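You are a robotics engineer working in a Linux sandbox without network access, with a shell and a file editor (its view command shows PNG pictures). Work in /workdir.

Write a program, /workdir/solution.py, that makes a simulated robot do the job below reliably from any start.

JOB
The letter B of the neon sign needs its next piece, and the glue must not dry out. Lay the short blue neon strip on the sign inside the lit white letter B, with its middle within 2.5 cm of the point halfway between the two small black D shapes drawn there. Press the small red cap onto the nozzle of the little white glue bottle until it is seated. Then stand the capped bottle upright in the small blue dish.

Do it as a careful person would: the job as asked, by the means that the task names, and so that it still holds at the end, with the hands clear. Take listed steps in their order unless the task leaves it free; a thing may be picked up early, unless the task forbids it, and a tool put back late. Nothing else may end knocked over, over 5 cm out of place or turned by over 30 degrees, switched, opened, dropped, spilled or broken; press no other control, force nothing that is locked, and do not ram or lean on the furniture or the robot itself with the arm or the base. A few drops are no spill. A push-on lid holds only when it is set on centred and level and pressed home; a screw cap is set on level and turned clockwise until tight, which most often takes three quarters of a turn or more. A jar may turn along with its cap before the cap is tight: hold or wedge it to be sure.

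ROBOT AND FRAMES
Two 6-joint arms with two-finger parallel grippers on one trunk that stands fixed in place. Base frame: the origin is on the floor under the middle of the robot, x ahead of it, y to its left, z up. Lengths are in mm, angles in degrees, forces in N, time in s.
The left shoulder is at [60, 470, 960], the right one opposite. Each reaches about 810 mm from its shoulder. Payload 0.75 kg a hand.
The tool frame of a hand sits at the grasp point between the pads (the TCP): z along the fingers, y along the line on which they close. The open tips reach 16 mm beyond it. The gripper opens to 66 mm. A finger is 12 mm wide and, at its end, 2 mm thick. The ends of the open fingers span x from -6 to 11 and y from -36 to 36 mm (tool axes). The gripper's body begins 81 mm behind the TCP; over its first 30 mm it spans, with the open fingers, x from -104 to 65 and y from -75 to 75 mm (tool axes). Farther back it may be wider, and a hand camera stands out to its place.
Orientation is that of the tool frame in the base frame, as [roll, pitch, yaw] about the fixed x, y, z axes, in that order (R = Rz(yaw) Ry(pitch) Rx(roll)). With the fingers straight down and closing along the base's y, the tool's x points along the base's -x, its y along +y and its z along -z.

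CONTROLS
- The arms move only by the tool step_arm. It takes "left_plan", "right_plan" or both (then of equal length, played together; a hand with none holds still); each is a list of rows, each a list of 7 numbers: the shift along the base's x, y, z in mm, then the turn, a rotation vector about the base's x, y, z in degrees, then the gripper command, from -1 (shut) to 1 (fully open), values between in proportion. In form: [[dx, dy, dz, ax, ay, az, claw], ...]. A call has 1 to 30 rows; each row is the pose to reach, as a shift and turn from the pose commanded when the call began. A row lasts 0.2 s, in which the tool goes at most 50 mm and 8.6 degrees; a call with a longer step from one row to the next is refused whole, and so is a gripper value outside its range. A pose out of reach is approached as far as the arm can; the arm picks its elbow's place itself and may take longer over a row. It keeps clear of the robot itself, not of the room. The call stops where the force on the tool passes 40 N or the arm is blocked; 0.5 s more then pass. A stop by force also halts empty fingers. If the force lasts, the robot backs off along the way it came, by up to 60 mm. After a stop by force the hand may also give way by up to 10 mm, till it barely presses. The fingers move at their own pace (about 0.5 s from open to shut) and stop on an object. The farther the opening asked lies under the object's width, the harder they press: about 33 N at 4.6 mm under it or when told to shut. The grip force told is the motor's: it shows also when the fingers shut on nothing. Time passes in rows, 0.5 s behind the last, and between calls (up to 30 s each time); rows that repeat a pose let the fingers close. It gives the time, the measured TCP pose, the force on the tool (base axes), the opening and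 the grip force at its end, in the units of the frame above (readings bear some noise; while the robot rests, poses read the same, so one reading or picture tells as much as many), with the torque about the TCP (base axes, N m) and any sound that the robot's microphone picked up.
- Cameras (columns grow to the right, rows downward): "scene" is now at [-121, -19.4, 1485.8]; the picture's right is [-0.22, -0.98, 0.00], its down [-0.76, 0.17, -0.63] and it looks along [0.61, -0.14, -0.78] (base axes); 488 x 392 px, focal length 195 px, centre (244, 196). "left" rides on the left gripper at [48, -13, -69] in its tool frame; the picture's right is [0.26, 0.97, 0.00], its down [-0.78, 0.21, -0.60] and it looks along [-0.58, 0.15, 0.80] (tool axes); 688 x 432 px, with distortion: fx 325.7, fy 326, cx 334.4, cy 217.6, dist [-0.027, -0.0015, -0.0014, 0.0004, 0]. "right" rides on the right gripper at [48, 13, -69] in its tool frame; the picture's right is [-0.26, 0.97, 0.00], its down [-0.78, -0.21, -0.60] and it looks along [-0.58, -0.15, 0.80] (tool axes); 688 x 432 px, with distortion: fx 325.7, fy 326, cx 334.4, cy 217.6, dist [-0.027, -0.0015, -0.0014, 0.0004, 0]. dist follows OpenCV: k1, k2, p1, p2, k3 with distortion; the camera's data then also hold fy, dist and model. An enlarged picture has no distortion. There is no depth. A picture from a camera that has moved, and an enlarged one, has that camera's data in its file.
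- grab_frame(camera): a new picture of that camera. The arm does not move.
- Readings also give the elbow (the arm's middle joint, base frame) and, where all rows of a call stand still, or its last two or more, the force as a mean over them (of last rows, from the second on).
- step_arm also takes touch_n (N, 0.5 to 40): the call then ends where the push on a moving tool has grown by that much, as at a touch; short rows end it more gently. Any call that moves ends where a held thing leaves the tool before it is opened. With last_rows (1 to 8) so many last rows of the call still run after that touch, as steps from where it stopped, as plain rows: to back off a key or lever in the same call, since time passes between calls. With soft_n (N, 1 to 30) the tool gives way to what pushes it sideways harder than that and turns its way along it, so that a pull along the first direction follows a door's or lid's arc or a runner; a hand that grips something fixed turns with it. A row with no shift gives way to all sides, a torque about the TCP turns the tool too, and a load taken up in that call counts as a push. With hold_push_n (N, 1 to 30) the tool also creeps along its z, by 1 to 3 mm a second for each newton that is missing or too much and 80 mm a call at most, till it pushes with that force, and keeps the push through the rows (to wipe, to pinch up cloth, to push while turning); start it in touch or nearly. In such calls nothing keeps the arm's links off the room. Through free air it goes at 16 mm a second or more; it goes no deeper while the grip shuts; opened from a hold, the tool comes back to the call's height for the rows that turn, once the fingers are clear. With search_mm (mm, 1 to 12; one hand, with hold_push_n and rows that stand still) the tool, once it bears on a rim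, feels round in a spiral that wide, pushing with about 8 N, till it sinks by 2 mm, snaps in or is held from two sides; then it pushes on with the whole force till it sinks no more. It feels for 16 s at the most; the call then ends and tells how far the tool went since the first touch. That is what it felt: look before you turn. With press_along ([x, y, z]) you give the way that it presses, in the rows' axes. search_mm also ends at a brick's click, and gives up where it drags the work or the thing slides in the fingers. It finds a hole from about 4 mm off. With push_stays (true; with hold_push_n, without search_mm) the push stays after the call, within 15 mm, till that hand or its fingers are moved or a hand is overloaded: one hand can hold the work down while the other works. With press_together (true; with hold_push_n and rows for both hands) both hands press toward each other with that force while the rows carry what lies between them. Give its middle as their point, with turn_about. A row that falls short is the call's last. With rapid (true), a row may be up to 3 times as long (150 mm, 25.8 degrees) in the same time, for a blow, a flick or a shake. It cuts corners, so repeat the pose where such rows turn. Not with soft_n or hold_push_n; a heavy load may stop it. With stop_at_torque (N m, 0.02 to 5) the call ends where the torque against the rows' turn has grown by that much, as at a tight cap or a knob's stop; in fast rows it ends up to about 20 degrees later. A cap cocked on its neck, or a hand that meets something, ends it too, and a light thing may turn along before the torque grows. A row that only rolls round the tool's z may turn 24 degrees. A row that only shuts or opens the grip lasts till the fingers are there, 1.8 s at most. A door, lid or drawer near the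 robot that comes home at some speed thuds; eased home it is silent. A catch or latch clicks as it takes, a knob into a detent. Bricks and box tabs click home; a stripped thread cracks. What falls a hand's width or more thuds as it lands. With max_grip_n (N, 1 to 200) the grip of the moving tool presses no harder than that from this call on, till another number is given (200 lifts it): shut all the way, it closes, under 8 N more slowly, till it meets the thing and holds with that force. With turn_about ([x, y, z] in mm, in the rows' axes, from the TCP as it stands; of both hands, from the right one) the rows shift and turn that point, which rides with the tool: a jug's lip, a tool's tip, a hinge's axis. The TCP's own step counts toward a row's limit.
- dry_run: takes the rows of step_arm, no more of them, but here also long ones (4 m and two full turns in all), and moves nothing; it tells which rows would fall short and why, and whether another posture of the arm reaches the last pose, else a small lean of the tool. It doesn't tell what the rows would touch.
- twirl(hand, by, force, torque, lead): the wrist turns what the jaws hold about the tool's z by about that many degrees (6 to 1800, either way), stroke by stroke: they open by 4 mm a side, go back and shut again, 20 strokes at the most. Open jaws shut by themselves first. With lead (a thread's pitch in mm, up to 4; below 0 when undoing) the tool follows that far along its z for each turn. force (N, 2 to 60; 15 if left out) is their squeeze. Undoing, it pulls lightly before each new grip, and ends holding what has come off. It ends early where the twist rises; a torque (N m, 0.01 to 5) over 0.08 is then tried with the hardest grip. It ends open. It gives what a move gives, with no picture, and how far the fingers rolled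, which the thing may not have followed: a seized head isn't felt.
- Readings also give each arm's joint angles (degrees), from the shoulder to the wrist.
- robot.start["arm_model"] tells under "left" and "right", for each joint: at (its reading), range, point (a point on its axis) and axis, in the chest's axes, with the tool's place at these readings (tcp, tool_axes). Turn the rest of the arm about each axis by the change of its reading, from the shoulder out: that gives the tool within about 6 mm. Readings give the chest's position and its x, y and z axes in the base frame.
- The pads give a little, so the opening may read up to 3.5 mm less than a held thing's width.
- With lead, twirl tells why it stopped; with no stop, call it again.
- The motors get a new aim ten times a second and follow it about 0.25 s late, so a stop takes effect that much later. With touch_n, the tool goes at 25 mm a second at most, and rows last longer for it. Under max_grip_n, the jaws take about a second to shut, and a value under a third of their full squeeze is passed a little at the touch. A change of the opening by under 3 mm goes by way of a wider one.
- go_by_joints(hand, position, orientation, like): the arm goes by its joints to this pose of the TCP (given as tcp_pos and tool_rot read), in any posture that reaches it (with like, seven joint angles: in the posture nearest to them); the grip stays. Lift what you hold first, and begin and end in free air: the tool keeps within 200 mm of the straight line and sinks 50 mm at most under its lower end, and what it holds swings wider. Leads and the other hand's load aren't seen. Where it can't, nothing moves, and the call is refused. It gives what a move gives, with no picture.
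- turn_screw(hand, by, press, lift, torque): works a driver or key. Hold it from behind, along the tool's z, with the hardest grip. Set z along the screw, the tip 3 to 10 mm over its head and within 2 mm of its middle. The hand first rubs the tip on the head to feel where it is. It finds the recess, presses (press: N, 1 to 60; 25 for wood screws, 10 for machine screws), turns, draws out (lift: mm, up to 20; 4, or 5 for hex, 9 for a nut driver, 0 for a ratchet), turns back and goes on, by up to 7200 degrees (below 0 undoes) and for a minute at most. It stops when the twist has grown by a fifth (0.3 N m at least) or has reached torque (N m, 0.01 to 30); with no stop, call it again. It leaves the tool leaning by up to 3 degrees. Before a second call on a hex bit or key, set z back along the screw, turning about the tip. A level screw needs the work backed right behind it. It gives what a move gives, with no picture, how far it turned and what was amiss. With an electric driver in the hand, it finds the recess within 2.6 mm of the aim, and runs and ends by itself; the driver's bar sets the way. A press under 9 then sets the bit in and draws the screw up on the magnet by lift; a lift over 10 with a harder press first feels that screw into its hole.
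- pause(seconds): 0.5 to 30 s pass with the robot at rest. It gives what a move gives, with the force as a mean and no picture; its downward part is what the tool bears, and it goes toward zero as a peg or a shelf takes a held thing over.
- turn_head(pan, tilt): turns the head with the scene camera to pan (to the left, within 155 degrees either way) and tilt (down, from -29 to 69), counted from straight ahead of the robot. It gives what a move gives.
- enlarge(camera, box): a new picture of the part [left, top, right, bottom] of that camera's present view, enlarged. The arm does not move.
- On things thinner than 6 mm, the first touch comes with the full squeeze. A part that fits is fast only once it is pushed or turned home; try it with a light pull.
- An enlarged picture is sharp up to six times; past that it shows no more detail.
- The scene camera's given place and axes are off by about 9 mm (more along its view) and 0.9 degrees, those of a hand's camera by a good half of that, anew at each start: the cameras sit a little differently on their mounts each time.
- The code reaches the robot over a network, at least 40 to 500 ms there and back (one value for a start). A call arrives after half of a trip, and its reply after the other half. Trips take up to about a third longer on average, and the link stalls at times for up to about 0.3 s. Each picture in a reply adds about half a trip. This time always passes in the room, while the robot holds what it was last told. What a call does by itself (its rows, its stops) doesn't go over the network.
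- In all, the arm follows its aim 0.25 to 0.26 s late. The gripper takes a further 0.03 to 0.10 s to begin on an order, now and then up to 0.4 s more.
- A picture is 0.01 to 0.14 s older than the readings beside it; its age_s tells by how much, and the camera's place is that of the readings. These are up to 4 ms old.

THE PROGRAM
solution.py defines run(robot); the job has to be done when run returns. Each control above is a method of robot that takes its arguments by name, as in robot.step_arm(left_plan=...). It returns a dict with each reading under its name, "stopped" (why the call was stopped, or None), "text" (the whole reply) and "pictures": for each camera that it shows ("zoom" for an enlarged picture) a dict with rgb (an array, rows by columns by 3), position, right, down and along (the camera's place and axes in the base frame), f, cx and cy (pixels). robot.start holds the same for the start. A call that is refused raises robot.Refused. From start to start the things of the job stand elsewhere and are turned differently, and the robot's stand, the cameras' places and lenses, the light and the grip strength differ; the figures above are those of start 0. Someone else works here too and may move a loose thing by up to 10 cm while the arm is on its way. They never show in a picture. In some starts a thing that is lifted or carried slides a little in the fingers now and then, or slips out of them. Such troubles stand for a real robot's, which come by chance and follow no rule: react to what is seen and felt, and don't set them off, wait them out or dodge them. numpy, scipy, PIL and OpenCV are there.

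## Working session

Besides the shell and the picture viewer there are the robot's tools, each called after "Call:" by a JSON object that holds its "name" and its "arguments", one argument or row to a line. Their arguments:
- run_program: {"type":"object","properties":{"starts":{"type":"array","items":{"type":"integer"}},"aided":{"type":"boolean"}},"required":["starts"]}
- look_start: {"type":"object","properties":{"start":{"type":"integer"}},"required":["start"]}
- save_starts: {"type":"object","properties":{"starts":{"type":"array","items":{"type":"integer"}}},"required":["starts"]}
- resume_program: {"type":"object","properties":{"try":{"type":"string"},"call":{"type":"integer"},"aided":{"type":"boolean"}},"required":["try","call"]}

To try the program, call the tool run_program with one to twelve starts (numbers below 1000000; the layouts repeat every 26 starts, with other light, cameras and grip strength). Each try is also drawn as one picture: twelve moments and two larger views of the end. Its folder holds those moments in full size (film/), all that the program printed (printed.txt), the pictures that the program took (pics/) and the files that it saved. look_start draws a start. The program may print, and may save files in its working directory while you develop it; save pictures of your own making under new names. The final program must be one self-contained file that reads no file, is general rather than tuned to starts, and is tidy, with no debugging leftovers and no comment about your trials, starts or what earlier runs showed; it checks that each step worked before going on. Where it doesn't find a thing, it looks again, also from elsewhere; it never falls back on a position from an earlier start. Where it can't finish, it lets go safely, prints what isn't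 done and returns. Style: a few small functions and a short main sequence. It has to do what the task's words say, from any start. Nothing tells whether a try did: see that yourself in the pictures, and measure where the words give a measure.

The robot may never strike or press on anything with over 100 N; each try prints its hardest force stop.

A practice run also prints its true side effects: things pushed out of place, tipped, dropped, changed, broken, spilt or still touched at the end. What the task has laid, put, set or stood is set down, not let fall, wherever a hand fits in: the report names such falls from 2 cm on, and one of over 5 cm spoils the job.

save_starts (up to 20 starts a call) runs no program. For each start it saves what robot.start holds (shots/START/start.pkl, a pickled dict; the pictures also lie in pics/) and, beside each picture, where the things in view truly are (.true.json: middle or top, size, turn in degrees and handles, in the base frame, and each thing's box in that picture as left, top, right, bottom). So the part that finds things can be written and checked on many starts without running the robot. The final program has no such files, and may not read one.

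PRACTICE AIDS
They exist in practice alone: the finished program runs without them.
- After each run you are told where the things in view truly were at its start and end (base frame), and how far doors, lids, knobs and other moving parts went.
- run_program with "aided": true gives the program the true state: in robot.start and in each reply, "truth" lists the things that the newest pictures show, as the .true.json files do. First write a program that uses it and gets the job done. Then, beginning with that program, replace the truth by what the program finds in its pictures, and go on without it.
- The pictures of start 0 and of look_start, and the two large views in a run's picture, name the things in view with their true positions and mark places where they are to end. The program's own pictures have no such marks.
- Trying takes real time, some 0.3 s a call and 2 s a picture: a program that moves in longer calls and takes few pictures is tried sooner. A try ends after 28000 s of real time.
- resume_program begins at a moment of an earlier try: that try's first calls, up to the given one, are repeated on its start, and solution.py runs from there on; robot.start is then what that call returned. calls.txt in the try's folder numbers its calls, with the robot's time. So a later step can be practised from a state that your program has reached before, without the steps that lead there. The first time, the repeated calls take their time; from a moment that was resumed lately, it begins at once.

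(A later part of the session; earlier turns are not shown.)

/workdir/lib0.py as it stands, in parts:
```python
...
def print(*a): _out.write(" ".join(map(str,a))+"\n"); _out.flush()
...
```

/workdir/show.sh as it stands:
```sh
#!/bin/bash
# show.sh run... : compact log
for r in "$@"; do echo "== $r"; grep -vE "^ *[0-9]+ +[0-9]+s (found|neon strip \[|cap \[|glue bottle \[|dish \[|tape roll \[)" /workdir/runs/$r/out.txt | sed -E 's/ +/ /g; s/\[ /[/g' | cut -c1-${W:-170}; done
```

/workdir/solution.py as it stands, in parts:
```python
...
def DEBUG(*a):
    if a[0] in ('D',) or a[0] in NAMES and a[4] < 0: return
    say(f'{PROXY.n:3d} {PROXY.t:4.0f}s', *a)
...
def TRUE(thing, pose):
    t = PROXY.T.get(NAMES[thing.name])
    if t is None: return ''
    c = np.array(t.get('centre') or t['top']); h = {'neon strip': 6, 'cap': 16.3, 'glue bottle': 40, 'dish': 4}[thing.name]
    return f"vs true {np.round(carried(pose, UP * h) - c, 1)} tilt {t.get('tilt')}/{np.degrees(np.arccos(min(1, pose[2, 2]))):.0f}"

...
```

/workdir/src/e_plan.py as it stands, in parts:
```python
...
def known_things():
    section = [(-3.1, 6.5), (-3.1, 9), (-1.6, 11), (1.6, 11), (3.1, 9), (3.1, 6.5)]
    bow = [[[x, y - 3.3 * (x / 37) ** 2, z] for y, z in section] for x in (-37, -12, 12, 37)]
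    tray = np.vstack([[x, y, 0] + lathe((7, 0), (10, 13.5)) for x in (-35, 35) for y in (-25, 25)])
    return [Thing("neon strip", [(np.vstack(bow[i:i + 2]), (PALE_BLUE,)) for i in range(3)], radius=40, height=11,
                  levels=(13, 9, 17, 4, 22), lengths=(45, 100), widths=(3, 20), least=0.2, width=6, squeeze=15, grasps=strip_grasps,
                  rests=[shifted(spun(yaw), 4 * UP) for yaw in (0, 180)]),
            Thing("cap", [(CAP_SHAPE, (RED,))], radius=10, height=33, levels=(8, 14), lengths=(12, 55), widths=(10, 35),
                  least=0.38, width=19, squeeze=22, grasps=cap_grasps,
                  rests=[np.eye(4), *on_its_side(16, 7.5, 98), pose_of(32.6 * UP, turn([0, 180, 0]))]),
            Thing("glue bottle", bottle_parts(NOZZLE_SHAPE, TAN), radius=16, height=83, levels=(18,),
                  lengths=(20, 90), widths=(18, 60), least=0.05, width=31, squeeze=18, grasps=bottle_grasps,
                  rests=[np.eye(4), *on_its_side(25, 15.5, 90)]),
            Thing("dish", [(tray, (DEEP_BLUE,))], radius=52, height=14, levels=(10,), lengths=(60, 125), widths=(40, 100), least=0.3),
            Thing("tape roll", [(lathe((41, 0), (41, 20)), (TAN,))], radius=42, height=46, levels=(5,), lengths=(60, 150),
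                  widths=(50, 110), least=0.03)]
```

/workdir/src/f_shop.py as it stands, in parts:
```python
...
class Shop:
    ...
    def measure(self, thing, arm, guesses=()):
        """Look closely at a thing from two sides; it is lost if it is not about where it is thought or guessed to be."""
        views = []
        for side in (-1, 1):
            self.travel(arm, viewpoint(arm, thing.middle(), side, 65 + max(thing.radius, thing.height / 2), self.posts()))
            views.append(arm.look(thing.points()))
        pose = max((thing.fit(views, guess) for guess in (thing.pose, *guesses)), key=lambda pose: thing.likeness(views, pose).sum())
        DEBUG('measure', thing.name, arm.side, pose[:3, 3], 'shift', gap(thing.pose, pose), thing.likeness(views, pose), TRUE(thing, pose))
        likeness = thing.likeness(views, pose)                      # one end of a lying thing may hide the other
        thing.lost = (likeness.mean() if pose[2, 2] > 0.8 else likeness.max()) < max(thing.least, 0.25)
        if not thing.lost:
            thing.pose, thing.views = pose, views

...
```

Call:
{"name": "run_program", "arguments": {
  "starts": [75,77,83,84],
  "aided": true
}}

```text
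start 75: the program ran to its end; ended at 501 s after 255 calls; force stops 0; side effects: none; picture: runs/031_start75/film.png
truly, at the start (base frame, mm): neon sign middle [578.0, -476.0, 857.0], turned -90.0 degrees; glue bottle middle [422.0, 2.0, 890.0], turned 9.0 degrees; dish for end caps top [393.0, 97.0, 854.0], turned -147.0 degrees; neon flex end middle [361.0, -576.0, 865.0]; neon flex coil middle [494.0, -819.0, 888.0], turned -90.0 degrees; glue cap middle [380.0, -110.0, 866.0], turned -90.0 degrees; nearly used up roll of clear tape middle [572.0, 28.0, 873.0], turned -90.0 degrees; tube of solder wire middle [500.0, 320.0, 857.0], turned -4.0 degrees; short jack lead middle [579.0, 116.0, 852.0]; iron cord middle [617.0, 90.0, 888.0]; battery strip tester middle [440.0, -1080.0, 870.0], turned -90.0 degrees; power jack with screw terminals middle [612.0, 121.0, 856.0], turned 160.0 degrees; grinding wheel middle [373.0, 495.0, 915.0], turned to 0.0 degrees (shut 0.0, open 360.0)
truly, at the end (base frame, mm): blue neon piece middle [578.0, -70.0, 860.0], turned 0.0 degrees; neon sign middle [578.0, -476.0, 857.0], turned -90.0 degrees; glue bottle middle [397.0, 97.0, 894.0], turned -52.0 degrees; dish for end caps top [393.0, 97.0, 854.0], turned -147.0 degrees; grinding wheel middle [373.0, 495.0, 915.0], turned to 0.0 degrees (shut 0.0, open 360.0); silicone end cap middle [350.0, -443.0, 857.0], turned -120.0 degrees; glue cap middle [397.0, 97.0, 921.0], turned -104.0 degrees; tube of solder wire middle [500.0, 320.0, 857.0], turned -4.0 degrees; neon flex end middle [361.0, -576.0, 865.0]; white pen cup top [568.0, 438.0, 854.0], turned -90.0 degrees; longer bendable neon piece middle [534.0, -432.0, 860.0], turned -96.0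 degrees; segment middle [533.0, -444.0, 860.0], turned to 0.0 degrees (shut -60.0, open 60.0); segment middle [532.0, -454.0, 860.0], turned to 0.0 degrees (shut -60.0, open 60.0); segment middle [531.0, -464.0, 860.0], turned to 0.0 degrees (shut -60.0, open 60.0)
truly, parts that move: grinding wheel turns from 0 (shut) to 360 (open) degrees: 0 at the start, 0 to 0 on the way, 0 at the end; moving handle of the orange side pliers turns from 0 (shut) to 32 (open) degrees: 0 at the start, 0 to 0 on the way, 0 at the end; soldering station switch turns from -12 (shut) to 12 (open) degrees: 12 at the start, 12 to 12 on the way, 12 at the end; temperature dial turns from 0 (shut) to 270 (open) degrees: 180 at the start, 180 to 180 on the way, 180 at the end; moving handle of the yellow and black pliers turns from 0 (shut) to 32 (open) degrees: -0 at the start, -0 to -0 on the way, -0 at the end; segment turns from -60 (shut) to 60 (open) degrees: 0 at the start, 0 to 0 on the way, 0 at the end; segment turns from -60 (shut) to 60 (open) degrees: 0 at the start, 0 to 0 on the way, 0 at the end; segment turns from -60 (shut) to 60 (open) degrees: 0 at the start, 0 to 0 on the way, 0 at the end

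start 77: the program ran to its end; ended at 320 s after 147 calls; force stops 0; side effects: glue tipped; picture: runs/031_start77/film.png
truly, at the start (base frame, mm): blue neon piece middle [528.0, 30.0, 860.0], turned 0.0 degrees; neon sign middle [528.0, -376.0, 857.0], turned -90.0 degrees; glue bottle middle [359.0, 99.0, 890.0], turned 3.0 degrees; dish for end caps top [408.0, 182.0, 854.0], turned -152.0 degrees; glue cap middle [330.0, -10.0, 866.0], turned -90.0 degrees; nearly used up roll of clear tape middle [522.0, 128.0, 873.0], turned -90.0 degrees; silicone end cap middle [300.0, -343.0, 857.0], turned -120.0 degrees; yellow bottle top middle [526.0, 148.0, 855.0], turned -90.0 degrees; short jack lead middle [529.0, 216.0, 852.0]; iron cord middle [567.0, 190.0, 888.0]; yellow and black pliers middle [572.0, -121.0, 859.0], turned -67.0 degrees; moving handle of the yellow and black pliers middle [587.0, -108.0, 859.0], turned to -0.0 degrees (shut 0.0, open 32.0); power jack with screw terminals middle [562.0, 221.0, 856.0], turned 160.0 degrees; tube of solder wire middle [450.0, 420.0, 857.0], turned -4.0 degrees; black side pliers middle [622.0, -193.0, 859.0], turned -93.0 degrees; orange side pliers middle [605.0, 272.0, 855.0], turned 11.0 degrees
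truly, at the end (base frame, mm): blue neon piece middle [528.0, 30.0, 860.0], turned 0.0 degrees; neon sign middle [528.0, -376.0, 857.0], turned -90.0 degrees; glue bottle middle [420.0, 105.0, 865.0], turned 67.0 degrees; dish for end caps top [408.0, 183.0, 854.0], turned -152.0 degrees; silicone end cap middle [300.0, -343.0, 857.0], turned -120.0 degrees; neon flex end middle [310.0, -476.0, 865.0]; tube of solder wire middle [450.0, 420.0, 857.0], turned -4.0 degrees; grinding wheel middle [323.0, 595.0, 915.0], turned to 0.0 degrees (shut 0.0, open 360.0); segment middle [483.0, -344.0, 860.0], turned to 0.0 degrees (shut -60.0, open 60.0); longer bendable neon piece middle [484.0, -332.0, 860.0], turned -96.0 degrees; segment middle [482.0, -354.0, 860.0], turned to 0.0 degrees (shut -60.0, open 60.0); segment middle [481.0, -365.0, 860.0], turned to 0.0 degrees (shut -60.0, open 60.0); glue cap middle [445.0, 95.0, 865.0], turned 68.0 degrees; cap of the white paint marker middle [497.0, 576.0, 1006.0], turned -155.0 degrees; short jack lead middle [529.0, 216.0, 852.0]; white pen cup top [518.0, 538.0, 854.0], turned -90.0 degrees
truly, parts that move: moving handle of the yellow and black pliers turns from 0 (shut) to 32 (open) degrees: -0 at the start, -0 to -0 on the way, -0 at the end; grinding wheel turns from 0 (shut) to 360 (open) degrees: 0 at the start, 0 to 0 on the way, 0 at the end; moving handle of the orange side pliers turns from 0 (shut) to 32 (open) degrees: 0 at the start, 0 to 0 on the way, 0 at the end; soldering station switch turns from -12 (shut) to 12 (open) degrees: 12 at the start, 12 to 12 on the way, 12 at the end; segment turns from -60 (shut) to 60 (open) degrees: 0 at the start, 0 to 0 on the way, 0 at the end; segment turns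 from -60 (shut) to 60 (open) degrees: 0 at the start, 0 to 0 on the way, 0 at the end; segment turns from -60 (shut) to 60 (open) degrees: 0 at the start, 0 to 0 on the way, 0 at the end; temperature dial turns from 0 (shut) to 270 (open) degrees: 180 at the start, 180 to 180 on the way, 180 at the end
Not done: stand bottle: there is no way to move the glue bottle

start 83: the program ran to its end; ended at 770 s after 425 calls; force stops 0; side effects: none; picture: runs/031_start83/film.png
truly, at the start (base frame, mm): blue neon piece middle [578.0, 80.0, 860.0], turned 0.0 degrees; neon sign middle [578.0, -326.0, 857.0], turned -90.0 degrees; glue bottle middle [408.0, 184.0, 890.0], turned -49.0 degrees; dish for end caps top [409.0, 277.0, 854.0], turned -18.0 degrees; neon flex coil middle [494.0, -669.0, 888.0], turned -90.0 degrees; neon flex end middle [360.0, -426.0, 865.0]; glue cap middle [380.0, 40.0, 866.0], turned -90.0 degrees; battery strip tester middle [440.0, -930.0, 870.0], turned -90.0 degrees; tester switch middle [459.0, -970.0, 882.0], turned to -12.0 degrees (shut -12.0, open 12.0); nearly used up roll of clear tape middle [572.0, 178.0, 873.0], turned -90.0 degrees; yellow bottle top middle [576.0, 198.0, 855.0], turned -90.0 degrees; short jack lead middle [579.0, 266.0, 852.0]; iron cord middle [617.0, 240.0, 888.0]; power jack with screw terminals middle [612.0, 271.0, 856.0], turned 160.0 degrees; tube of solder wire middle [500.0, 470.0, 857.0], turned -4.0 degrees
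truly, at the end (base frame, mm): blue neon piece middle [578.0, 80.0, 860.0], turned 0.0 degrees; neon sign middle [578.0, -326.0, 857.0], turned -90.0 degrees; glue bottle middle [408.0, 276.0, 894.0], turned -79.0 degrees; dish for end caps top [409.0, 277.0, 854.0], turned -18.0 degrees; glue cap middle [408.0, 276.0, 921.0], turned -104.0 degrees; silicone end cap middle [350.0, -293.0, 857.0], turned -120.0 degrees; neon flex end middle [360.0, -426.0, 865.0]; segment middle [531.0, -315.0, 860.0], turned to 0.0 degrees (shut -60.0, open 60.0); segment middle [532.0, -304.0, 860.0], turned to 0.0 degrees (shut -60.0, open 60.0); segment middle [533.0, -294.0, 860.0], turned to 0.0 degrees (shut -60.0, open 60.0); longer bendable neon piece middle [534.0, -282.0, 860.0], turned -96.0 degrees; tube of solder wire middle [500.0, 470.0, 857.0], turned -4.0 degrees; grinding wheel middle [373.0, 645.0, 915.0], turned to 0.0 degrees (shut 0.0, open 360.0); short jack lead middle [579.0, 266.0, 852.0]; nearly used up roll of clear tape middle [572.0, 178.0, 873.0], turned -90.0 degrees; iron cord middle [617.0, 240.0, 888.0]
truly, parts that move: tester switch turns from -12 (shut) to 12 (open) degrees: -12 at the start, -12 to -12 on the way, -12 at the end; grinding wheel turns from 0 (shut) to 360 (open) degrees: 0 at the start, 0 to 0 on the way, 0 at the end; segment turns from -60 (shut) to 60 (open) degrees: 0 at the start, 0 to 0 on the way, 0 at the end; moving handle of the yellow and black pliers turns from 0 (shut) to 32 (open) degrees: -0 at the start, -0 to -0 on the way, -0 at the end; segment turns from -60 (shut) to 60 (open) degrees: 0 at the start, 0 to 0 on the way, 0 at the end; segment turns from -60 (shut) to 60 (open) degrees: 0 at the start, 0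 to 0 on the way, 0 at the end; moving handle of the orange side pliers turns from 0 (shut) to 32 (open) degrees: 0 at the start, 0 to 0 on the way, 0 at the end; segment turns from -60 (shut) to 60 (open) degrees: 0 at the start, 0 to 0 on the way, 0 at the end
Not done: stand bottle: the dish cannot be found

start 84: the program ran to its end; ended at 621 s after 311 calls; force stops 0; side effects: none; picture: runs/031_start84/film.png
truly, at the start (base frame, mm): blue neon piece middle [578.0, -20.0, 860.0], turned 0.0 degrees; neon sign middle [578.0, -426.0, 857.0], turned -90.0 degrees; glue bottle middle [430.0, 49.0, 890.0], turned 129.0 degrees; dish for end caps top [406.0, 130.0, 854.0], turned -4.0 degrees; glue cap middle [380.0, -60.0, 866.0], turned -90.0 degrees; silicone end cap middle [350.0, -393.0, 857.0], turned -120.0 degrees; nearly used up roll of clear tape middle [572.0, 78.0, 873.0], turned -90.0 degrees; short jack lead middle [579.0, 166.0, 852.0]; iron cord middle [617.0, 140.0, 888.0]; yellow and black pliers middle [622.0, -171.0, 859.0], turned -67.0 degrees; power jack with screw terminals middle [612.0, 171.0, 856.0], turned 160.0 degrees; tube of solder wire middle [500.0, 370.0, 857.0], turned -4.0 degrees; moving handle of the yellow and black pliers middle [637.0, -158.0, 859.0], turned to -0.0 degrees (shut 0.0, open 32.0)
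truly, at the end (base frame, mm): blue neon piece middle [579.0, -19.0, 860.0], turned 0.0 degrees; neon sign middle [578.0, -425.0, 857.0], turned -90.0 degrees; glue bottle middle [404.0, 128.0, 894.0], turned 175.0 degrees; dish for end caps top [406.0, 130.0, 854.0], turned -4.0 degrees; silicone end cap middle [351.0, -392.0, 857.0], turned -120.0 degrees; glue cap middle [404.0, 128.0, 921.0], turned -17.0 degrees; grinding wheel middle [373.0, 545.0, 915.0], turned to 0.0 degrees (shut 0.0, open 360.0); neon flex end middle [360.0, -524.0, 865.0]; tube of solder wire middle [500.0, 370.0, 857.0], turned -4.0 degrees; longer bendable neon piece middle [535.0, -381.0, 860.0], turned -96.0 degrees; segment middle [533.0, -393.0, 860.0], turned to 0.0 degrees (shut -60.0, open 60.0)
truly, parts that move: moving handle of the yellow and black pliers turns from 0 (shut) to 32 (open) degrees: -0 at the start, -0 to -0 on the way, 0 at the end; grinding wheel turns from 0 (shut) to 360 (open) degrees: 0 at the start, 0 to 0 on the way, 0 at the end; moving handle of the orange side pliers turns from 0 (shut) to 32 (open) degrees: 0 at the start, 0 to 0 on the way, 0 at the end; soldering station switch turns from -12 (shut) to 12 (open) degrees: 12 at the start, 12 to 12 on the way, 12 at the end; segment turns from -60 (shut) to 60 (open) degrees: 0 at the start, 0 to 0 on the way, 0 at the end; temperature dial turns from 0 (shut) to 270 (open) degrees: 180 at the start, 180 to 180 on the way, 180 at the end; segment turns from -60 (shut) to 60 (open) degrees: 0 at the start, 0 to 0 on the way, 0 at the end; segment turns from -60 (shut) to 60 (open) degrees: 0 at the start, 0 to 0 on the way, 0 at the end
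```

```bash
cd /workdir; W=150 ./show.sh 031_start83 | tail -9; grep -E " dish \[" runs/031_start83/out.txt | cut -c1-120; echo; for f in runs/0{19,20,21,26,27,29,30,31}_start*/out.txt; do grep "measure dish" $f | tail -1 | sed -E 's/.*\] \[([^]]*)\].*/\1/' | tr -s ' ' | tr '\n' '|'; done; echo; W=150 ./show.sh 031_start77 | sed -n '/INJECT/,$p' | uniq | head
```

```text
307 555s gripped [2.71 -2.56 1. -0.37 -0.59 0.21] 29.7 15.8
315 564s confirm dish shift [0.05 0.01 -0.09] 0.42 0.98 vs true [8.1 -0. 0.9] tilt None/0
316 564s in hand glue bottle [1.49 -0.23 -1.15 -0.32 -1.45 0.09] [0.64 0.64 0.62 0.49 0.35 0.23] vs true [8.3 0. -0.3] tilt 1/1 vs true [8.7 0. -1.4] 
321 570s set [0.68 -1. 0.1 0.13 -0.06 -0.07]
323 574s bottle miss [-0.97 0.64 2.1 ]
328 584s measure glue bottle left [416.43 276.45 853.63] shift [-1.37 0.4 0.67 0. 0. 0.59] [0.67 0.76] vs true [8.4 0.4 -0.4] tilt 0/0
333 598s measure dish left [417.45 277.78 850.06] shift [0.37 0.82 -0.8 0. 0. -0.47] [0.42 0.1 ] vs true [8.5 0.8 0.1] tilt None/0
424 765s TROUBLE the dish cannot be found
RESULT strip [65. 83. 3.] tilt 0 cap [0. 0. 27.] bottle [-1. -1. 40.]
 43   75s dish [417.08 278.98] [416.11 277.29 850.53] 1.0 0.77 6
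 43   75s dish [400.65 277.7 ] [416.24 276.91 850.46] 1.0 0.78 5
424  765s dish [417.1  276.32] [416.91 276.93 849.43] 1.0 0.18 6

0.47 0.42|0.38 0.46|0.42 0.4 |0.42 0.38|0.4 0.48|0.38 0.42|0.87 0.89|0.4 0.46|0.41 0.41|0.45 0.41|0.48 0.42|0.48 0.4 |0.48 0.45|0.4 0.48|0.41 0.52|0.43 0.48|0.41 0.48|0.39 0.38|0.37 0.47|0.42 0.42|0.4 0.39|0.34 0.47|0.43 0.51|0.4 0.4|0.38 0.46|0.38 0.47|0.49 0.44|0.38 0.44|0.41 0.47|0.47 0.41|0.4 0.47|0.41 0.49|0.42 0.48|0.41 0.4 |0.47 0.4 |0.35 0.44|0.41 0.43|0.4 0.47|0.43 0.49|0.78 0.85|0.4 0.31|0.8 0.85|0.89 0.88|0.45 0.45|0.89 0.85|0.42 0.1 |0.45 0.43|
INJECT tip [0.54 0.02 0.84]
132 259s SETBACK the glue bottle slipped out of the fingers
146 288s measure glue bottle left [384.23 118.67 865.63] shift [-2.61 -0.3 -0.03 -0. 0. 2.15] [0.42 0.19] vs true [1.2 -1.6 0.6] tilt 90/90
146 288s SETBACK there is no way to move the glue bottle
RESULT strip [65. 83. 3.] tilt 0 cap [25. -10. 0.] bottle [12. -78. 11.]
```

```bash
cd /workdir && sed -i 's/widths=(40, 100), least=0.3)/widths=(40, 100), least=0.1)/' src/e_plan.py && sed -i 's/< max(thing.least, 0.25)/< max(thing.least, 0.2)/' src/f_shop.py && cat > final.sh <<'EOF'
#!/bin/bash
cd /workdir; cat src/{a_geom,b_arm,c_cal,d_see,e_plan,f_shop,g_job}.py | grep -vE '^\s*DEBUG\(' > solution.py
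python3 -c "import ast;ast.parse(open('solution.py').read())" && grep -nE "DEBUG|TRUE\(|open\(|truth" solution.py; wc -l solution.py; md5sum solution.py
EOF
chmod +x final.sh; ./final.sh; cp -r src src_v3; python3 -m pyflakes solution.py 2>&1 | head; awk 'length>120' solution.py | wc -l; awk 'length>130 {print FILENAME": "FNR": "length}' solution.py
```

```text
1174 solution.py
f9802bc30f5975e34a10fefabfcd87a8  solution.py
python3.13: No module named pyflakes
18
solution.py: 406: 131
solution.py: 592: 131
solution.py: 686: 132
solution.py: 770: 132
solution.py: 778: 134
solution.py: 861: 134
solution.py: 871: 133
```

Call:
{"name": "run_program", "arguments": {
  "starts": [88,89,90,91,92,93]
}}

```text
start 88: the program ran to its end; ended at 392 s after 193 calls; force stops 0; side effects: none; picture: runs/032_start88/film.png
truly, at the start (base frame, mm): blue neon piece middle [578.0, 30.0, 860.0], turned 0.0 degrees; neon sign middle [578.0, -376.0, 857.0], turned -90.0 degrees; glue bottle middle [423.0, 101.0, 890.0], turned 58.0 degrees; dish for end caps top [425.0, 188.0, 854.0], turned -177.0 degrees; glue cap middle [380.0, -10.0, 866.0], turned -90.0 degrees; silicone end cap middle [350.0, -343.0, 857.0], turned -120.0 degrees; nearly used up roll of clear tape middle [572.0, 128.0, 873.0], turned -90.0 degrees; yellow and black pliers middle [622.0, -121.0, 859.0], turned -67.0 degrees; longer bendable neon piece middle [534.0, -332.0, 860.0], turned -96.0 degrees; short jack lead middle [579.0, 216.0, 852.0]; moving handle of the yellow and black pliers middle [637.0, -108.0, 859.0], turned to -0.0 degrees (shut 0.0, open 32.0); iron cord middle [617.0, 190.0, 888.0]; power jack with screw terminals middle [612.0, 221.0, 856.0], turned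 160.0 degrees
truly, at the end (base frame, mm): blue neon piece middle [510.0, -58.0, 860.0], turned -48.0 degrees; neon sign middle [578.0, -376.0, 857.0], turned -90.0 degrees; glue bottle middle [426.0, 186.0, 894.0], turned 68.0 degrees; dish for end caps top [425.0, 188.0, 854.0], turned -177.0 degrees; silicone end cap middle [350.0, -343.0, 857.0], turned -120.0 degrees; glue cap middle [426.0, 186.0, 921.0], turned -69.0 degrees; neon flex end middle [360.0, -476.0, 865.0]; grinding wheel middle [373.0, 595.0, 915.0], turned to 0.0 degrees (shut 0.0, open 360.0); tube of solder wire middle [500.0, 420.0, 857.0], turned -4.0 degrees; segment middle [533.0, -344.0, 860.0], turned to 0.0 degrees (shut -60.0, open 60.0); longer bendable neon piece middle [534.0, -332.0, 860.0], turned -96.0 degrees; segment middle [532.0, -354.0, 860.0], turned to 0.0 degrees (shut -60.0, open 60.0); segment middle [531.0, -365.0, 860.0], turned to 0.0 degrees (shut -60.0, open 60.0); short jack lead middle [579.0, 216.0, 852.0]
truly, parts that move: moving handle of the yellow and black pliers turns from 0 (shut) to 32 (open) degrees: -0 at the start, -0 to -0 on the way, 0 at the end; grinding wheel turns from 0 (shut) to 360 (open) degrees: 0 at the start, 0 to 0 on the way, 0 at the end; segment turns from -60 (shut) to 60 (open) degrees: 0 at the start, 0 to 0 on the way, 0 at the end; segment turns from -60 (shut) to 60 (open) degrees: 0 at the start, 0 to 0 on the way, 0 at the end; moving handle of the orange side pliers turns from 0 (shut) to 32 (open) degrees: 0 at the start, 0 to 0 on the way, 0 at the end; segment turns from -60 (shut) to 60 (open) degrees: 0 at the start, 0 to 0 on the way, 0 at the end; soldering station switch turns from -12 (shut) to 12 (open) degrees: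 12 at the start, 12 to 12 on the way, 12 at the end; temperature dial turns from 0 (shut) to 270 (open) degrees: 180 at the start, 180 to 180 on the way, 180 at the end

start 89: the program ran to its end; ended at 436 s after 191 calls; force stops 0; side effects: none; picture: runs/032_start89/film.png
truly, at the start (base frame, mm): neon sign middle [578.0, -326.0, 857.0], turned -90.0 degrees; glue bottle middle [420.0, 130.0, 890.0], turned -90.0 degrees; dish for end caps top [424.0, 220.0, 854.0], turned 8.0 degrees; glue cap middle [380.0, 40.0, 866.0], turned -90.0 degrees; silicone end cap middle [350.0, -293.0, 857.0], turned -120.0 degrees; nearly used up roll of clear tape middle [572.0, 178.0, 873.0], turned -90.0 degrees; short jack lead middle [579.0, 266.0, 852.0]; iron cord middle [617.0, 240.0, 888.0]; tube of solder wire middle [500.0, 470.0, 857.0], turned -4.0 degrees; power jack with screw terminals middle [612.0, 271.0, 856.0], turned 160.0 degrees; yellow and black pliers middle [622.0, -71.0, 859.0], turned -67.0 degrees; longer bendable neon piece middle [534.0, -282.0, 860.0], turned -96.0 degrees; segment middle [533.0, -294.0, 860.0], turned to 0.0 degrees (shut -60.0, open 60.0); segment middle [532.0, -304.0, 860.0], turned to 0.0 degrees (shut -60.0, open 60.0); orange side pliers middle [655.0, 322.0, 855.0], turned 11.0 degrees; moving handle of the orange side pliers middle [643.0, 342.0, 855.0], turned to 0.0 degrees (shut 0.0, open 32.0)
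truly, at the end (base frame, mm): blue neon piece middle [516.0, -12.0, 860.0], turned -19.0 degrees; neon sign middle [578.0, -326.0, 857.0], turned -90.0 degrees; glue bottle middle [425.0, 221.0, 894.0], turned -82.0 degrees; dish for end caps top [424.0, 220.0, 854.0], turned 8.0 degrees; silicone end cap middle [350.0, -293.0, 857.0], turned -120.0 degrees; glue cap middle [425.0, 221.0, 921.0], turned -55.0 degrees; neon flex end middle [361.0, -426.0, 865.0]; segment middle [531.0, -314.0, 860.0], turned to -0.0 degrees (shut -60.0, open 60.0); segment middle [532.0, -304.0, 860.0], turned to -0.0 degrees (shut -60.0, open 60.0); segment middle [533.0, -294.0, 860.0], turned to -0.0 degrees (shut -60.0, open 60.0); longer bendable neon piece middle [534.0, -282.0, 860.0], turned -96.0 degrees; grinding wheel middle [373.0, 645.0, 915.0], turned to 0.0 degrees (shut 0.0, open 360.0); short jack lead middle [579.0, 266.0, 852.0]; nearly used up roll of clear tape middle [572.0, 178.0, 873.0], turned -90.0 degrees; iron cord middle [617.0, 240.0, 888.0]; power jack with screw terminals middle [612.0, 271.0, 856.0], turned 160.0 degrees
truly, parts that move: segment turns from -60 (shut) to 60 (open) degrees: 0 at the start, 0 to 0 on the way, -0 at the end; segment turns from -60 (shut) to 60 (open) degrees: 0 at the start, 0 to 0 on the way, -0 at the end; moving handle of the orange side pliers turns from 0 (shut) to 32 (open) degrees: 0 at the start, 0 to 0 on the way, 0 at the end; grinding wheel turns from 0 (shut) to 360 (open) degrees: 0 at the start, 0 to 0 on the way, 0 at the end; moving handle of the yellow and black pliers turns from 0 (shut) to 32 (open) degrees: -0 at the start, -0 to -0 on the way, 0 at the end; segment turns from -60 (shut) to 60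 (open) degrees: 0 at the start, 0 to 0 on the way, -0 at the end; soldering station switch turns from -12 (shut) to 12 (open) degrees: 12 at the start, 12 to 12 on the way, 12 at the end; temperature dial turns from 0 (shut) to 270 (open) degrees: 180 at the start, 180 to 180 on the way, 180 at the end

start 90: the program ran to its end; ended at 394 s after 190 calls; force stops 0; side effects: none; picture: runs/032_start90/film.png
truly, at the start (base frame, mm): blue neon piece middle [578.0, -20.0, 860.0], turned 0.0 degrees; neon sign middle [578.0, -426.0, 857.0], turned -90.0 degrees; glue bottle middle [420.0, 30.0, 890.0], turned -90.0 degrees; dish for end caps top [390.0, 131.0, 854.0], turned 74.0 degrees; glue cap middle [380.0, -60.0, 866.0], turned -90.0 degrees; silicone end cap middle [350.0, -393.0, 857.0], turned -120.0 degrees; nearly used up roll of clear tape middle [572.0, 78.0, 873.0], turned -90.0 degrees; short jack lead middle [579.0, 166.0, 852.0]; iron cord middle [617.0, 140.0, 888.0]; tube of solder wire middle [500.0, 370.0, 857.0], turned -4.0 degrees; yellow and black pliers middle [622.0, -171.0, 859.0], turned -67.0 degrees; power jack with screw terminals middle [612.0, 171.0, 856.0], turned 160.0 degrees; moving handle of the yellow and black pliers middle [637.0, -158.0, 859.0], turned to -0.0 degrees (shut 0.0, open 32.0)
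truly, at the end (base frame, mm): blue neon piece middle [516.0, -108.0, 860.0], turned 16.0 degrees; neon sign middle [578.0, -426.0, 857.0], turned -90.0 degrees; glue bottle middle [389.0, 134.0, 894.0], turned -89.0 degrees; dish for end caps top [390.0, 131.0, 854.0], turned 74.0 degrees; silicone end cap middle [351.0, -393.0, 857.0], turned -120.0 degrees; glue cap middle [389.0, 134.0, 921.0], turned -86.0 degrees; grinding wheel middle [373.0, 545.0, 915.0], turned to 0.0 degrees (shut 0.0, open 360.0); neon flex end middle [361.0, -526.0, 865.0]; tube of solder wire middle [500.0, 370.0, 857.0], turned -4.0 degrees; longer bendable neon piece middle [534.0, -382.0, 860.0], turned -96.0 degrees; segment middle [533.0, -394.0, 860.0], turned to -0.0 degrees (shut -60.0, open 60.0); segment middle [532.0, -404.0, 860.0], turned to 0.0 degrees (shut -60.0, open 60.0); segment middle [531.0, -414.0, 860.0], turned to 0.0 degrees (shut -60.0, open 60.0); short jack lead middle [579.0, 166.0, 852.0]
truly, parts that move: moving handle of the yellow and black pliers turns from 0 (shut) to 32 (open) degrees: -0 at the start, -0 to -0 on the way, -0 at the end; grinding wheel turns from 0 (shut) to 360 (open) degrees: 0 at the start, 0 to 0 on the way, 0 at the end; moving handle of the orange side pliers turns from 0 (shut) to 32 (open) degrees: 0 at the start, 0 to 0 on the way, 0 at the end; soldering station switch turns from -12 (shut) to 12 (open) degrees: 12 at the start, 12 to 12 on the way, 12 at the end; temperature dial turns from 0 (shut) to 270 (open) degrees: 180 at the start, 180 to 180 on the way, 180 at the end; segment turns from -60 (shut) to 60 (open) degrees: 0 at the start, 0 to 0 on the way, -0 at the end; segment turns from -60 (shut) to 60 (open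) degrees: 0 at the start, 0 to 0 on the way, -0 at the end; segment turns from -60 (shut) to 60 (open) degrees: 0 at the start, 0 to 0 on the way, 0 at the end

start 91: the program ran to its end; ended at 382 s after 192 calls; force stops 0; side effects: none; picture: runs/032_start91/film.png
truly, at the start (base frame, mm): blue neon piece middle [578.0, -20.0, 860.0], turned 0.0 degrees; neon sign middle [578.0, -426.0, 857.0], turned -90.0 degrees; glue bottle middle [372.0, 83.0, 890.0], turned 135.0 degrees; dish for end caps top [413.0, 165.0, 854.0], turned 162.0 degrees; neon flex coil middle [494.0, -769.0, 888.0], turned -90.0 degrees; neon flex end middle [360.0, -526.0, 865.0]; glue cap middle [380.0, -60.0, 866.0], turned -90.0 degrees; nearly used up roll of clear tape middle [572.0, 78.0, 873.0], turned -90.0 degrees; short jack lead middle [579.0, 166.0, 852.0]; iron cord middle [617.0, 140.0, 888.0]; tube of solder wire middle [500.0, 370.0, 857.0], turned -4.0 degrees; power jack with screw terminals middle [612.0, 171.0, 856.0], turned 160.0 degrees; battery strip tester middle [440.0, -1030.0, 870.0], turned -90.0 degrees; orange side pliers middle [655.0, 222.0, 855.0], turned 11.0 degrees; moving handle of the orange side pliers middle [643.0, 242.0, 855.0], turned to 0.0 degrees (shut 0.0, open 32.0); cap of the black marker middle [538.0, 507.0, 986.0], turned -152.0 degrees
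truly, at the end (base frame, mm): blue neon piece middle [516.0, -109.0, 860.0], turned 14.0 degrees; neon sign middle [578.0, -426.0, 857.0], turned -90.0 degrees; glue bottle middle [410.0, 167.0, 894.0], turned 148.0 degrees; dish for end caps top [413.0, 165.0, 854.0], turned 162.0 degrees; silicone end cap middle [350.0, -393.0, 857.0], turned -120.0 degrees; glue cap middle [410.0, 167.0, 921.0], turned -66.0 degrees; grinding wheel middle [373.0, 545.0, 915.0], turned to 0.0 degrees (shut 0.0, open 360.0); neon flex end middle [360.0, -526.0, 865.0]; tube of solder wire middle [500.0, 370.0, 857.0], turned -4.0 degrees; longer bendable neon piece middle [534.0, -382.0, 860.0], turned -96.0 degrees; segment middle [533.0, -394.0, 860.0], turned to 0.0 degrees (shut -60.0, open 60.0); segment middle [532.0, -404.0, 860.0], turned to 0.0 degrees (shut -60.0, open 60.0); segment middle [531.0, -415.0, 860.0], turned to 0.0 degrees (shut -60.0, open 60.0); green capped pen middle [591.0, 512.0, 932.0], turned -169.0 degrees; short jack lead middle [579.0, 166.0, 852.0]
truly, parts that move: moving handle of the orange side pliers turns from 0 (shut) to 32 (open) degrees: 0 at the start, 0 to 0 on the way, 0 at the end; grinding wheel turns from 0 (shut) to 360 (open) degrees: 0 at the start, 0 to 0 on the way, 0 at the end; soldering station switch turns from -12 (shut) to 12 (open) degrees: 12 at the start, 12 to 12 on the way, 12 at the end; temperature dial turns from 0 (shut) to 270 (open) degrees: 180 at the start, 180 to 180 on the way, 180 at the end; moving handle of the yellow and black pliers turns from 0 (shut) to 32 (open) degrees: -0 at the start, -0 to -0 on the way, -0 at the end; segment turns from -60 (shut) to 60 (open) degrees: 0 at the start, 0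 to 0 on the way, 0 at the end; segment turns from -60 (shut) to 60 (open) degrees: 0 at the start, 0 to 0 on the way, 0 at the end; segment turns from -60 (shut) to 60 (open) degrees: 0 at the start, 0 to 0 on the way, 0 at the end

start 92: the program ran to its end; ended at 368 s after 197 calls; force stops 0; side effects: none; picture: runs/032_start92/film.png
truly, at the start (base frame, mm): blue neon piece middle [528.0, 30.0, 860.0], turned 0.0 degrees; neon sign middle [528.0, -376.0, 857.0], turned -90.0 degrees; glue bottle middle [363.0, 100.0, 890.0], turned 41.0 degrees; dish for end caps top [391.0, 188.0, 854.0], turned 147.0 degrees; glue cap middle [330.0, -10.0, 866.0], turned -90.0 degrees; nearly used up roll of clear tape middle [522.0, 128.0, 873.0], turned -90.0 degrees; yellow bottle top middle [526.0, 148.0, 855.0], turned -90.0 degrees; short jack lead middle [529.0, 216.0, 852.0]; iron cord middle [567.0, 190.0, 888.0]; silicone end cap middle [300.0, -343.0, 857.0], turned -120.0 degrees; power jack with screw terminals middle [562.0, 221.0, 856.0], turned 160.0 degrees; tube of solder wire middle [450.0, 420.0, 857.0], turned -4.0 degrees; yellow and black pliers middle [572.0, -121.0, 859.0], turned -67.0 degrees; orange side pliers middle [605.0, 272.0, 855.0], turned 11.0 degrees; moving handle of the yellow and black pliers middle [587.0, -108.0, 859.0], turned to -0.0 degrees (shut 0.0, open 32.0); moving handle of the orange side pliers middle [593.0, 292.0, 855.0], turned to 0.0 degrees (shut 0.0, open 32.0)
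truly, at the end (base frame, mm): blue neon piece middle [462.0, -59.0, 860.0], turned -22.0 degrees; neon sign middle [528.0, -376.0, 857.0], turned -90.0 degrees; glue bottle middle [391.0, 187.0, 894.0], turned 59.0 degrees; dish for end caps top [391.0, 188.0, 854.0], turned 147.0 degrees; silicone end cap middle [300.0, -343.0, 857.0], turned -120.0 degrees; glue cap middle [391.0, 187.0, 921.0], turned -62.0 degrees; neon flex end middle [310.0, -476.0, 865.0]; tube of solder wire middle [450.0, 420.0, 857.0], turned -4.0 degrees; longer bendable neon piece middle [484.0, -332.0, 860.0], turned -96.0 degrees; segment middle [483.0, -344.0, 860.0], turned to 0.0 degrees (shut -60.0, open 60.0); segment middle [482.0, -354.0, 860.0], turned to -0.0 degrees (shut -60.0, open 60.0); segment middle [481.0, -365.0, 860.0], turned to -0.0 degrees (shut -60.0, open 60.0); grinding wheel middle [323.0, 595.0, 915.0], turned to 0.0 degrees (shut 0.0, open 360.0); short jack lead middle [529.0, 216.0, 852.0]; nearly used up roll of clear tape middle [522.0, 128.0, 873.0], turned -90.0 degrees; iron cord middle [567.0, 190.0, 888.0]
truly, parts that move: moving handle of the yellow and black pliers turns from 0 (shut) to 32 (open) degrees: -0 at the start, -0 to -0 on the way, 0 at the end; moving handle of the orange side pliers turns from 0 (shut) to 32 (open) degrees: 0 at the start, 0 to 0 on the way, 0 at the end; grinding wheel turns from 0 (shut) to 360 (open) degrees: 0 at the start, 0 to 0 on the way, 0 at the end; soldering station switch turns from -12 (shut) to 12 (open) degrees: 12 at the start, 12 to 12 on the way, 12 at the end; temperature dial turns from 0 (shut) to 270 (open) degrees: 180 at the start, 180 to 180 on the way, 180 at the end; segment turns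 from -60 (shut) to 60 (open) degrees: 0 at the start, 0 to 0 on the way, 0 at the end; segment turns from -60 (shut) to 60 (open) degrees: 0 at the start, 0 to 0 on the way, 0 at the end; segment turns from -60 (shut) to 60 (open) degrees: 0 at the start, 0 to 0 on the way, -0 at the end

start 93: the program ran to its end; ended at 345 s after 190 calls; force stops 0; side effects: none; picture: runs/032_start93/film.png
truly, at the start (base frame, mm): neon sign middle [578.0, -526.0, 857.0], turned -90.0 degrees; glue bottle middle [365.0, 30.0, 890.0], turned -135.0 degrees; dish for end caps top [446.0, 28.0, 854.0], turned 89.0 degrees; glue cap middle [380.0, -160.0, 866.0], turned -90.0 degrees; silicone end cap middle [350.0, -493.0, 857.0], turned -120.0 degrees; yellow and black pliers middle [622.0, -271.0, 859.0], turned -67.0 degrees; tube of solder wire middle [500.0, 270.0, 857.0], turned -4.0 degrees; moving handle of the yellow and black pliers middle [637.0, -258.0, 859.0], turned to -0.0 degrees (shut 0.0, open 32.0); nearly used up roll of clear tape middle [572.0, -22.0, 873.0], turned -90.0 degrees; short jack lead middle [579.0, 66.0, 852.0]; iron cord middle [617.0, 40.0, 888.0]; grinding wheel middle [373.0, 445.0, 915.0], turned to 0.0 degrees (shut 0.0, open 360.0); black side pliers middle [672.0, -343.0, 859.0], turned -93.0 degrees; power jack with screw terminals middle [612.0, 71.0, 856.0], turned 160.0 degrees; moving handle of the black side pliers middle [690.0, -344.0, 859.0], turned to 0.0 degrees (shut 0.0, open 32.0); neon flex end middle [361.0, -626.0, 865.0]
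truly, at the end (base frame, mm): blue neon piece middle [517.0, -207.0, 860.0], turned 15.0 degrees; neon sign middle [578.0, -526.0, 857.0], turned -90.0 degrees; glue bottle middle [446.0, 30.0, 894.0], turned -131.0 degrees; dish for end caps top [446.0, 28.0, 854.0], turned 89.0 degrees; grinding wheel middle [373.0, 445.0, 915.0], turned to 0.0 degrees (shut 0.0, open 360.0); silicone end cap middle [350.0, -493.0, 857.0], turned -120.0 degrees; cap of the black marker middle [538.0, 407.0, 986.0], turned -152.0 degrees; cap of the white paint marker middle [547.0, 426.0, 1006.0], turned -155.0 degrees; tube of solder wire middle [500.0, 270.0, 857.0], turned -4.0 degrees; cap of the green capped pen middle [588.0, 423.0, 1000.0], turned -169.0 degrees; white pen cup top [568.0, 388.0, 854.0], turned -90.0 degrees; glue cap middle [446.0, 30.0, 921.0], turned -82.0 degrees; neon flex end middle [361.0, -626.0, 865.0]; longer bendable neon piece middle [534.0, -482.0, 860.0], turned -96.0 degrees; yellow and black pliers middle [622.0, -271.0, 859.0], turned -67.0 degrees
truly, parts that move: moving handle of the yellow and black pliers turns from 0 (shut) to 32 (open) degrees: -0 at the start, -0 to -0 on the way, 0 at the end; grinding wheel turns from 0 (shut) to 360 (open) degrees: 0 at the start, 0 to 0 on the way, 0 at the end; moving handle of the black side pliers turns from 0 (shut) to 32 (open) degrees: 0 at the start, 0 to 0 on the way, 0 at the end; moving handle of the orange side pliers turns from 0 (shut) to 32 (open) degrees: 0 at the start, 0 to 0 on the way, 0 at the end; soldering station switch turns from -12 (shut) to 12 (open) degrees: 12 at the start, 12 to 12 on the way, 12 at the end; temperature dial turns from 0 (shut) to 270 (open) degrees: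 180 at the start, 180 to 180 on the way, 180 at the end; segment turns from -60 (shut) to 60 (open) degrees: 0 at the start, 0 to 0 on the way, 0 at the end; segment turns from -60 (shut) to 60 (open) degrees: 0 at the start, 0 to 0 on the way, 0 at the end
```

```bash
cd /workdir && cp solution.py solution_ok1.py && for f in src/[a-g]_*.py; do awk -v f=$f 'length>120 && !/DEBUG/ {print f":"FNR": "$0}' $f; done; python3 - <<'EOF'
import ast,collections
src=open('/workdir/solution.py').read(); t=ast.parse(src)
use=collections.Counter()
for n in ast.walk(t):
    if isinstance(n,ast.Name) and isinstance(n.ctx,ast.Load): use[n.id]+=1
    if isinstance(n,ast.Attribute) and isinstance(n.ctx,ast.Load): use[n.attr]+=1
defs=set()
for n in ast.walk(t):
    if isinstance(n,(ast.FunctionDef,ast.ClassDef)): defs.add(n.name)
    if isinstance(n,ast.Name) and isinstance(n.ctx,ast.Store): defs.add(n.id)
    if isinstance(n,ast.Attribute) and isinstance(n.ctx,ast.Store): defs.add(n.attr)
    if isinstance(n,ast.alias): defs.add((n.asname or n.name).split('.')[0])
print('unused',[d for d in defs if not use[d]])
for f in ast.walk(t):
    if isinstance(f,ast.FunctionDef):
        loads={n.id for n in ast.walk(f) if isinstance(n,ast.Name) and isinstance(n.ctx,ast.Load)}
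        st={n.id for n in ast.walk(f) if isinstance(n,ast.Name) and isinstance(n.ctx,ast.Store)}|{a.arg for a in f.args.args}
        if st-loads-{'_'}: print(f.name,st-loads-{'_'})
print(sorted(((f.end_lineno-f.lineno+1,f.name) for f in ast.walk(t) if isinstance(f,ast.FunctionDef)),reverse=True)[:8])
EOF
```

```text
src/b_arm.py:122:             if self.follow([start + (goal - start) * np.sin(phase) ** 2 for phase in np.linspace(0, np.pi / 2, rows + 1)[1:]]):
src/c_cal.py:19:     return [pose_of([x, arm.sign * (y + aside), z + abs(aside)], leaning(aside - arm.sign * heading, pitch, -arm.sign * roll))
src/c_cal.py:75:         return np.r_[np.sign(miss) * width * np.sqrt(np.log1p((miss / width) ** 2)), scaled * max(width, 1), 1.5 * (bench - BENCH)]
src/d_see.py:55:             yield pose_of([*(AREA[0] + CELL * np.array(middle)), BENCH], turn([0, 0, angle + 90 * (sides[0] < sides[1])]))
src/d_see.py:157:             return -np.mean(self.covers(views, advanced(pose, steps @ freedoms))[..., 0] / areas) + doubt * steps @ steps
src/d_see.py:180:                         near = sorted(itertools.compress(views, shown), key=lambda view: np.linalg.norm(gap(view.pose, patch)[:3]))
src/e_plan.py:47:     return np.where((slack > 12) & (room > 3) & (finger_room > 0) & (bend + 0.35 * np.abs(sideways) > 0.25), cost, np.inf)
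src/e_plan.py:57:     return [(twist, grasp_at(turn(heading * UP) @ [-back, 0, 0], [8.5, 0, 16], pitch, heading), (twist / 9) ** 2 + (back / 12) ** 2)
src/e_plan.py:64:         return [(twist, grasp(sign * pitch), 0) for twist in (0, 180) for sign in (-1, 1) for pitch in range(42, 115, 4)]
src/e_plan.py:142:                   levels=(13, 9, 17, 4, 22), lengths=(45, 100), widths=(3, 20), least=0.2, width=6, squeeze=15, grasps=strip_grasps,
src/e_plan.py:150:             Thing("dish", [(tray, (DEEP_BLUE,))], radius=52, height=14, levels=(10,), lengths=(60, 125), widths=(40, 100), least=0.1),
src/e_plan.py:151:             Thing("tape roll", [(lathe((41, 0), (41, 20)), (TAN,))], radius=42, height=46, levels=(5,), lengths=(60, 150),
src/f_shop.py:81:                 self.measure(thing, self.arm_for(thing), [thing.spot() @ spun(yaw) @ rest for rest in thing.rests for yaw in (0, 90)])
src/f_shop.py:86:         """Look closely at a thing from two sides; it is lost if it is not about where it is thought or guessed to be."""
src/f_shop.py:89:             self.travel(arm, viewpoint(arm, thing.middle(), side, 65 + max(thing.radius, thing.height / 2), self.posts()))
src/f_shop.py:91:         pose = max((thing.fit(views, guess) for guess in (thing.pose, *guesses)), key=lambda pose: thing.likeness(views, pose).sum())
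src/f_shop.py:119:         here, elsewhere = (thing.covers([view], each)[..., 0].sum() for each in (pose, thing.fit([view], pose, ON_BENCH[:2])))
src/f_shop.py:201:         poses = [thing.pose, *(thing.fit([view], shifted(thing.pose, -depth * UP), slides, doubt=1e-3) for depth in depths)]
unused ['_', 'run']
strip_grasps {'strip'}
[(34, 'calibrate'), (28, 'take'), (23, 'set_cap_on'), (21, 'press_cap_top'), (19, 'play'), (19, 'find_letter'), (17, 'bring_over'), (16, 'travel')]
```

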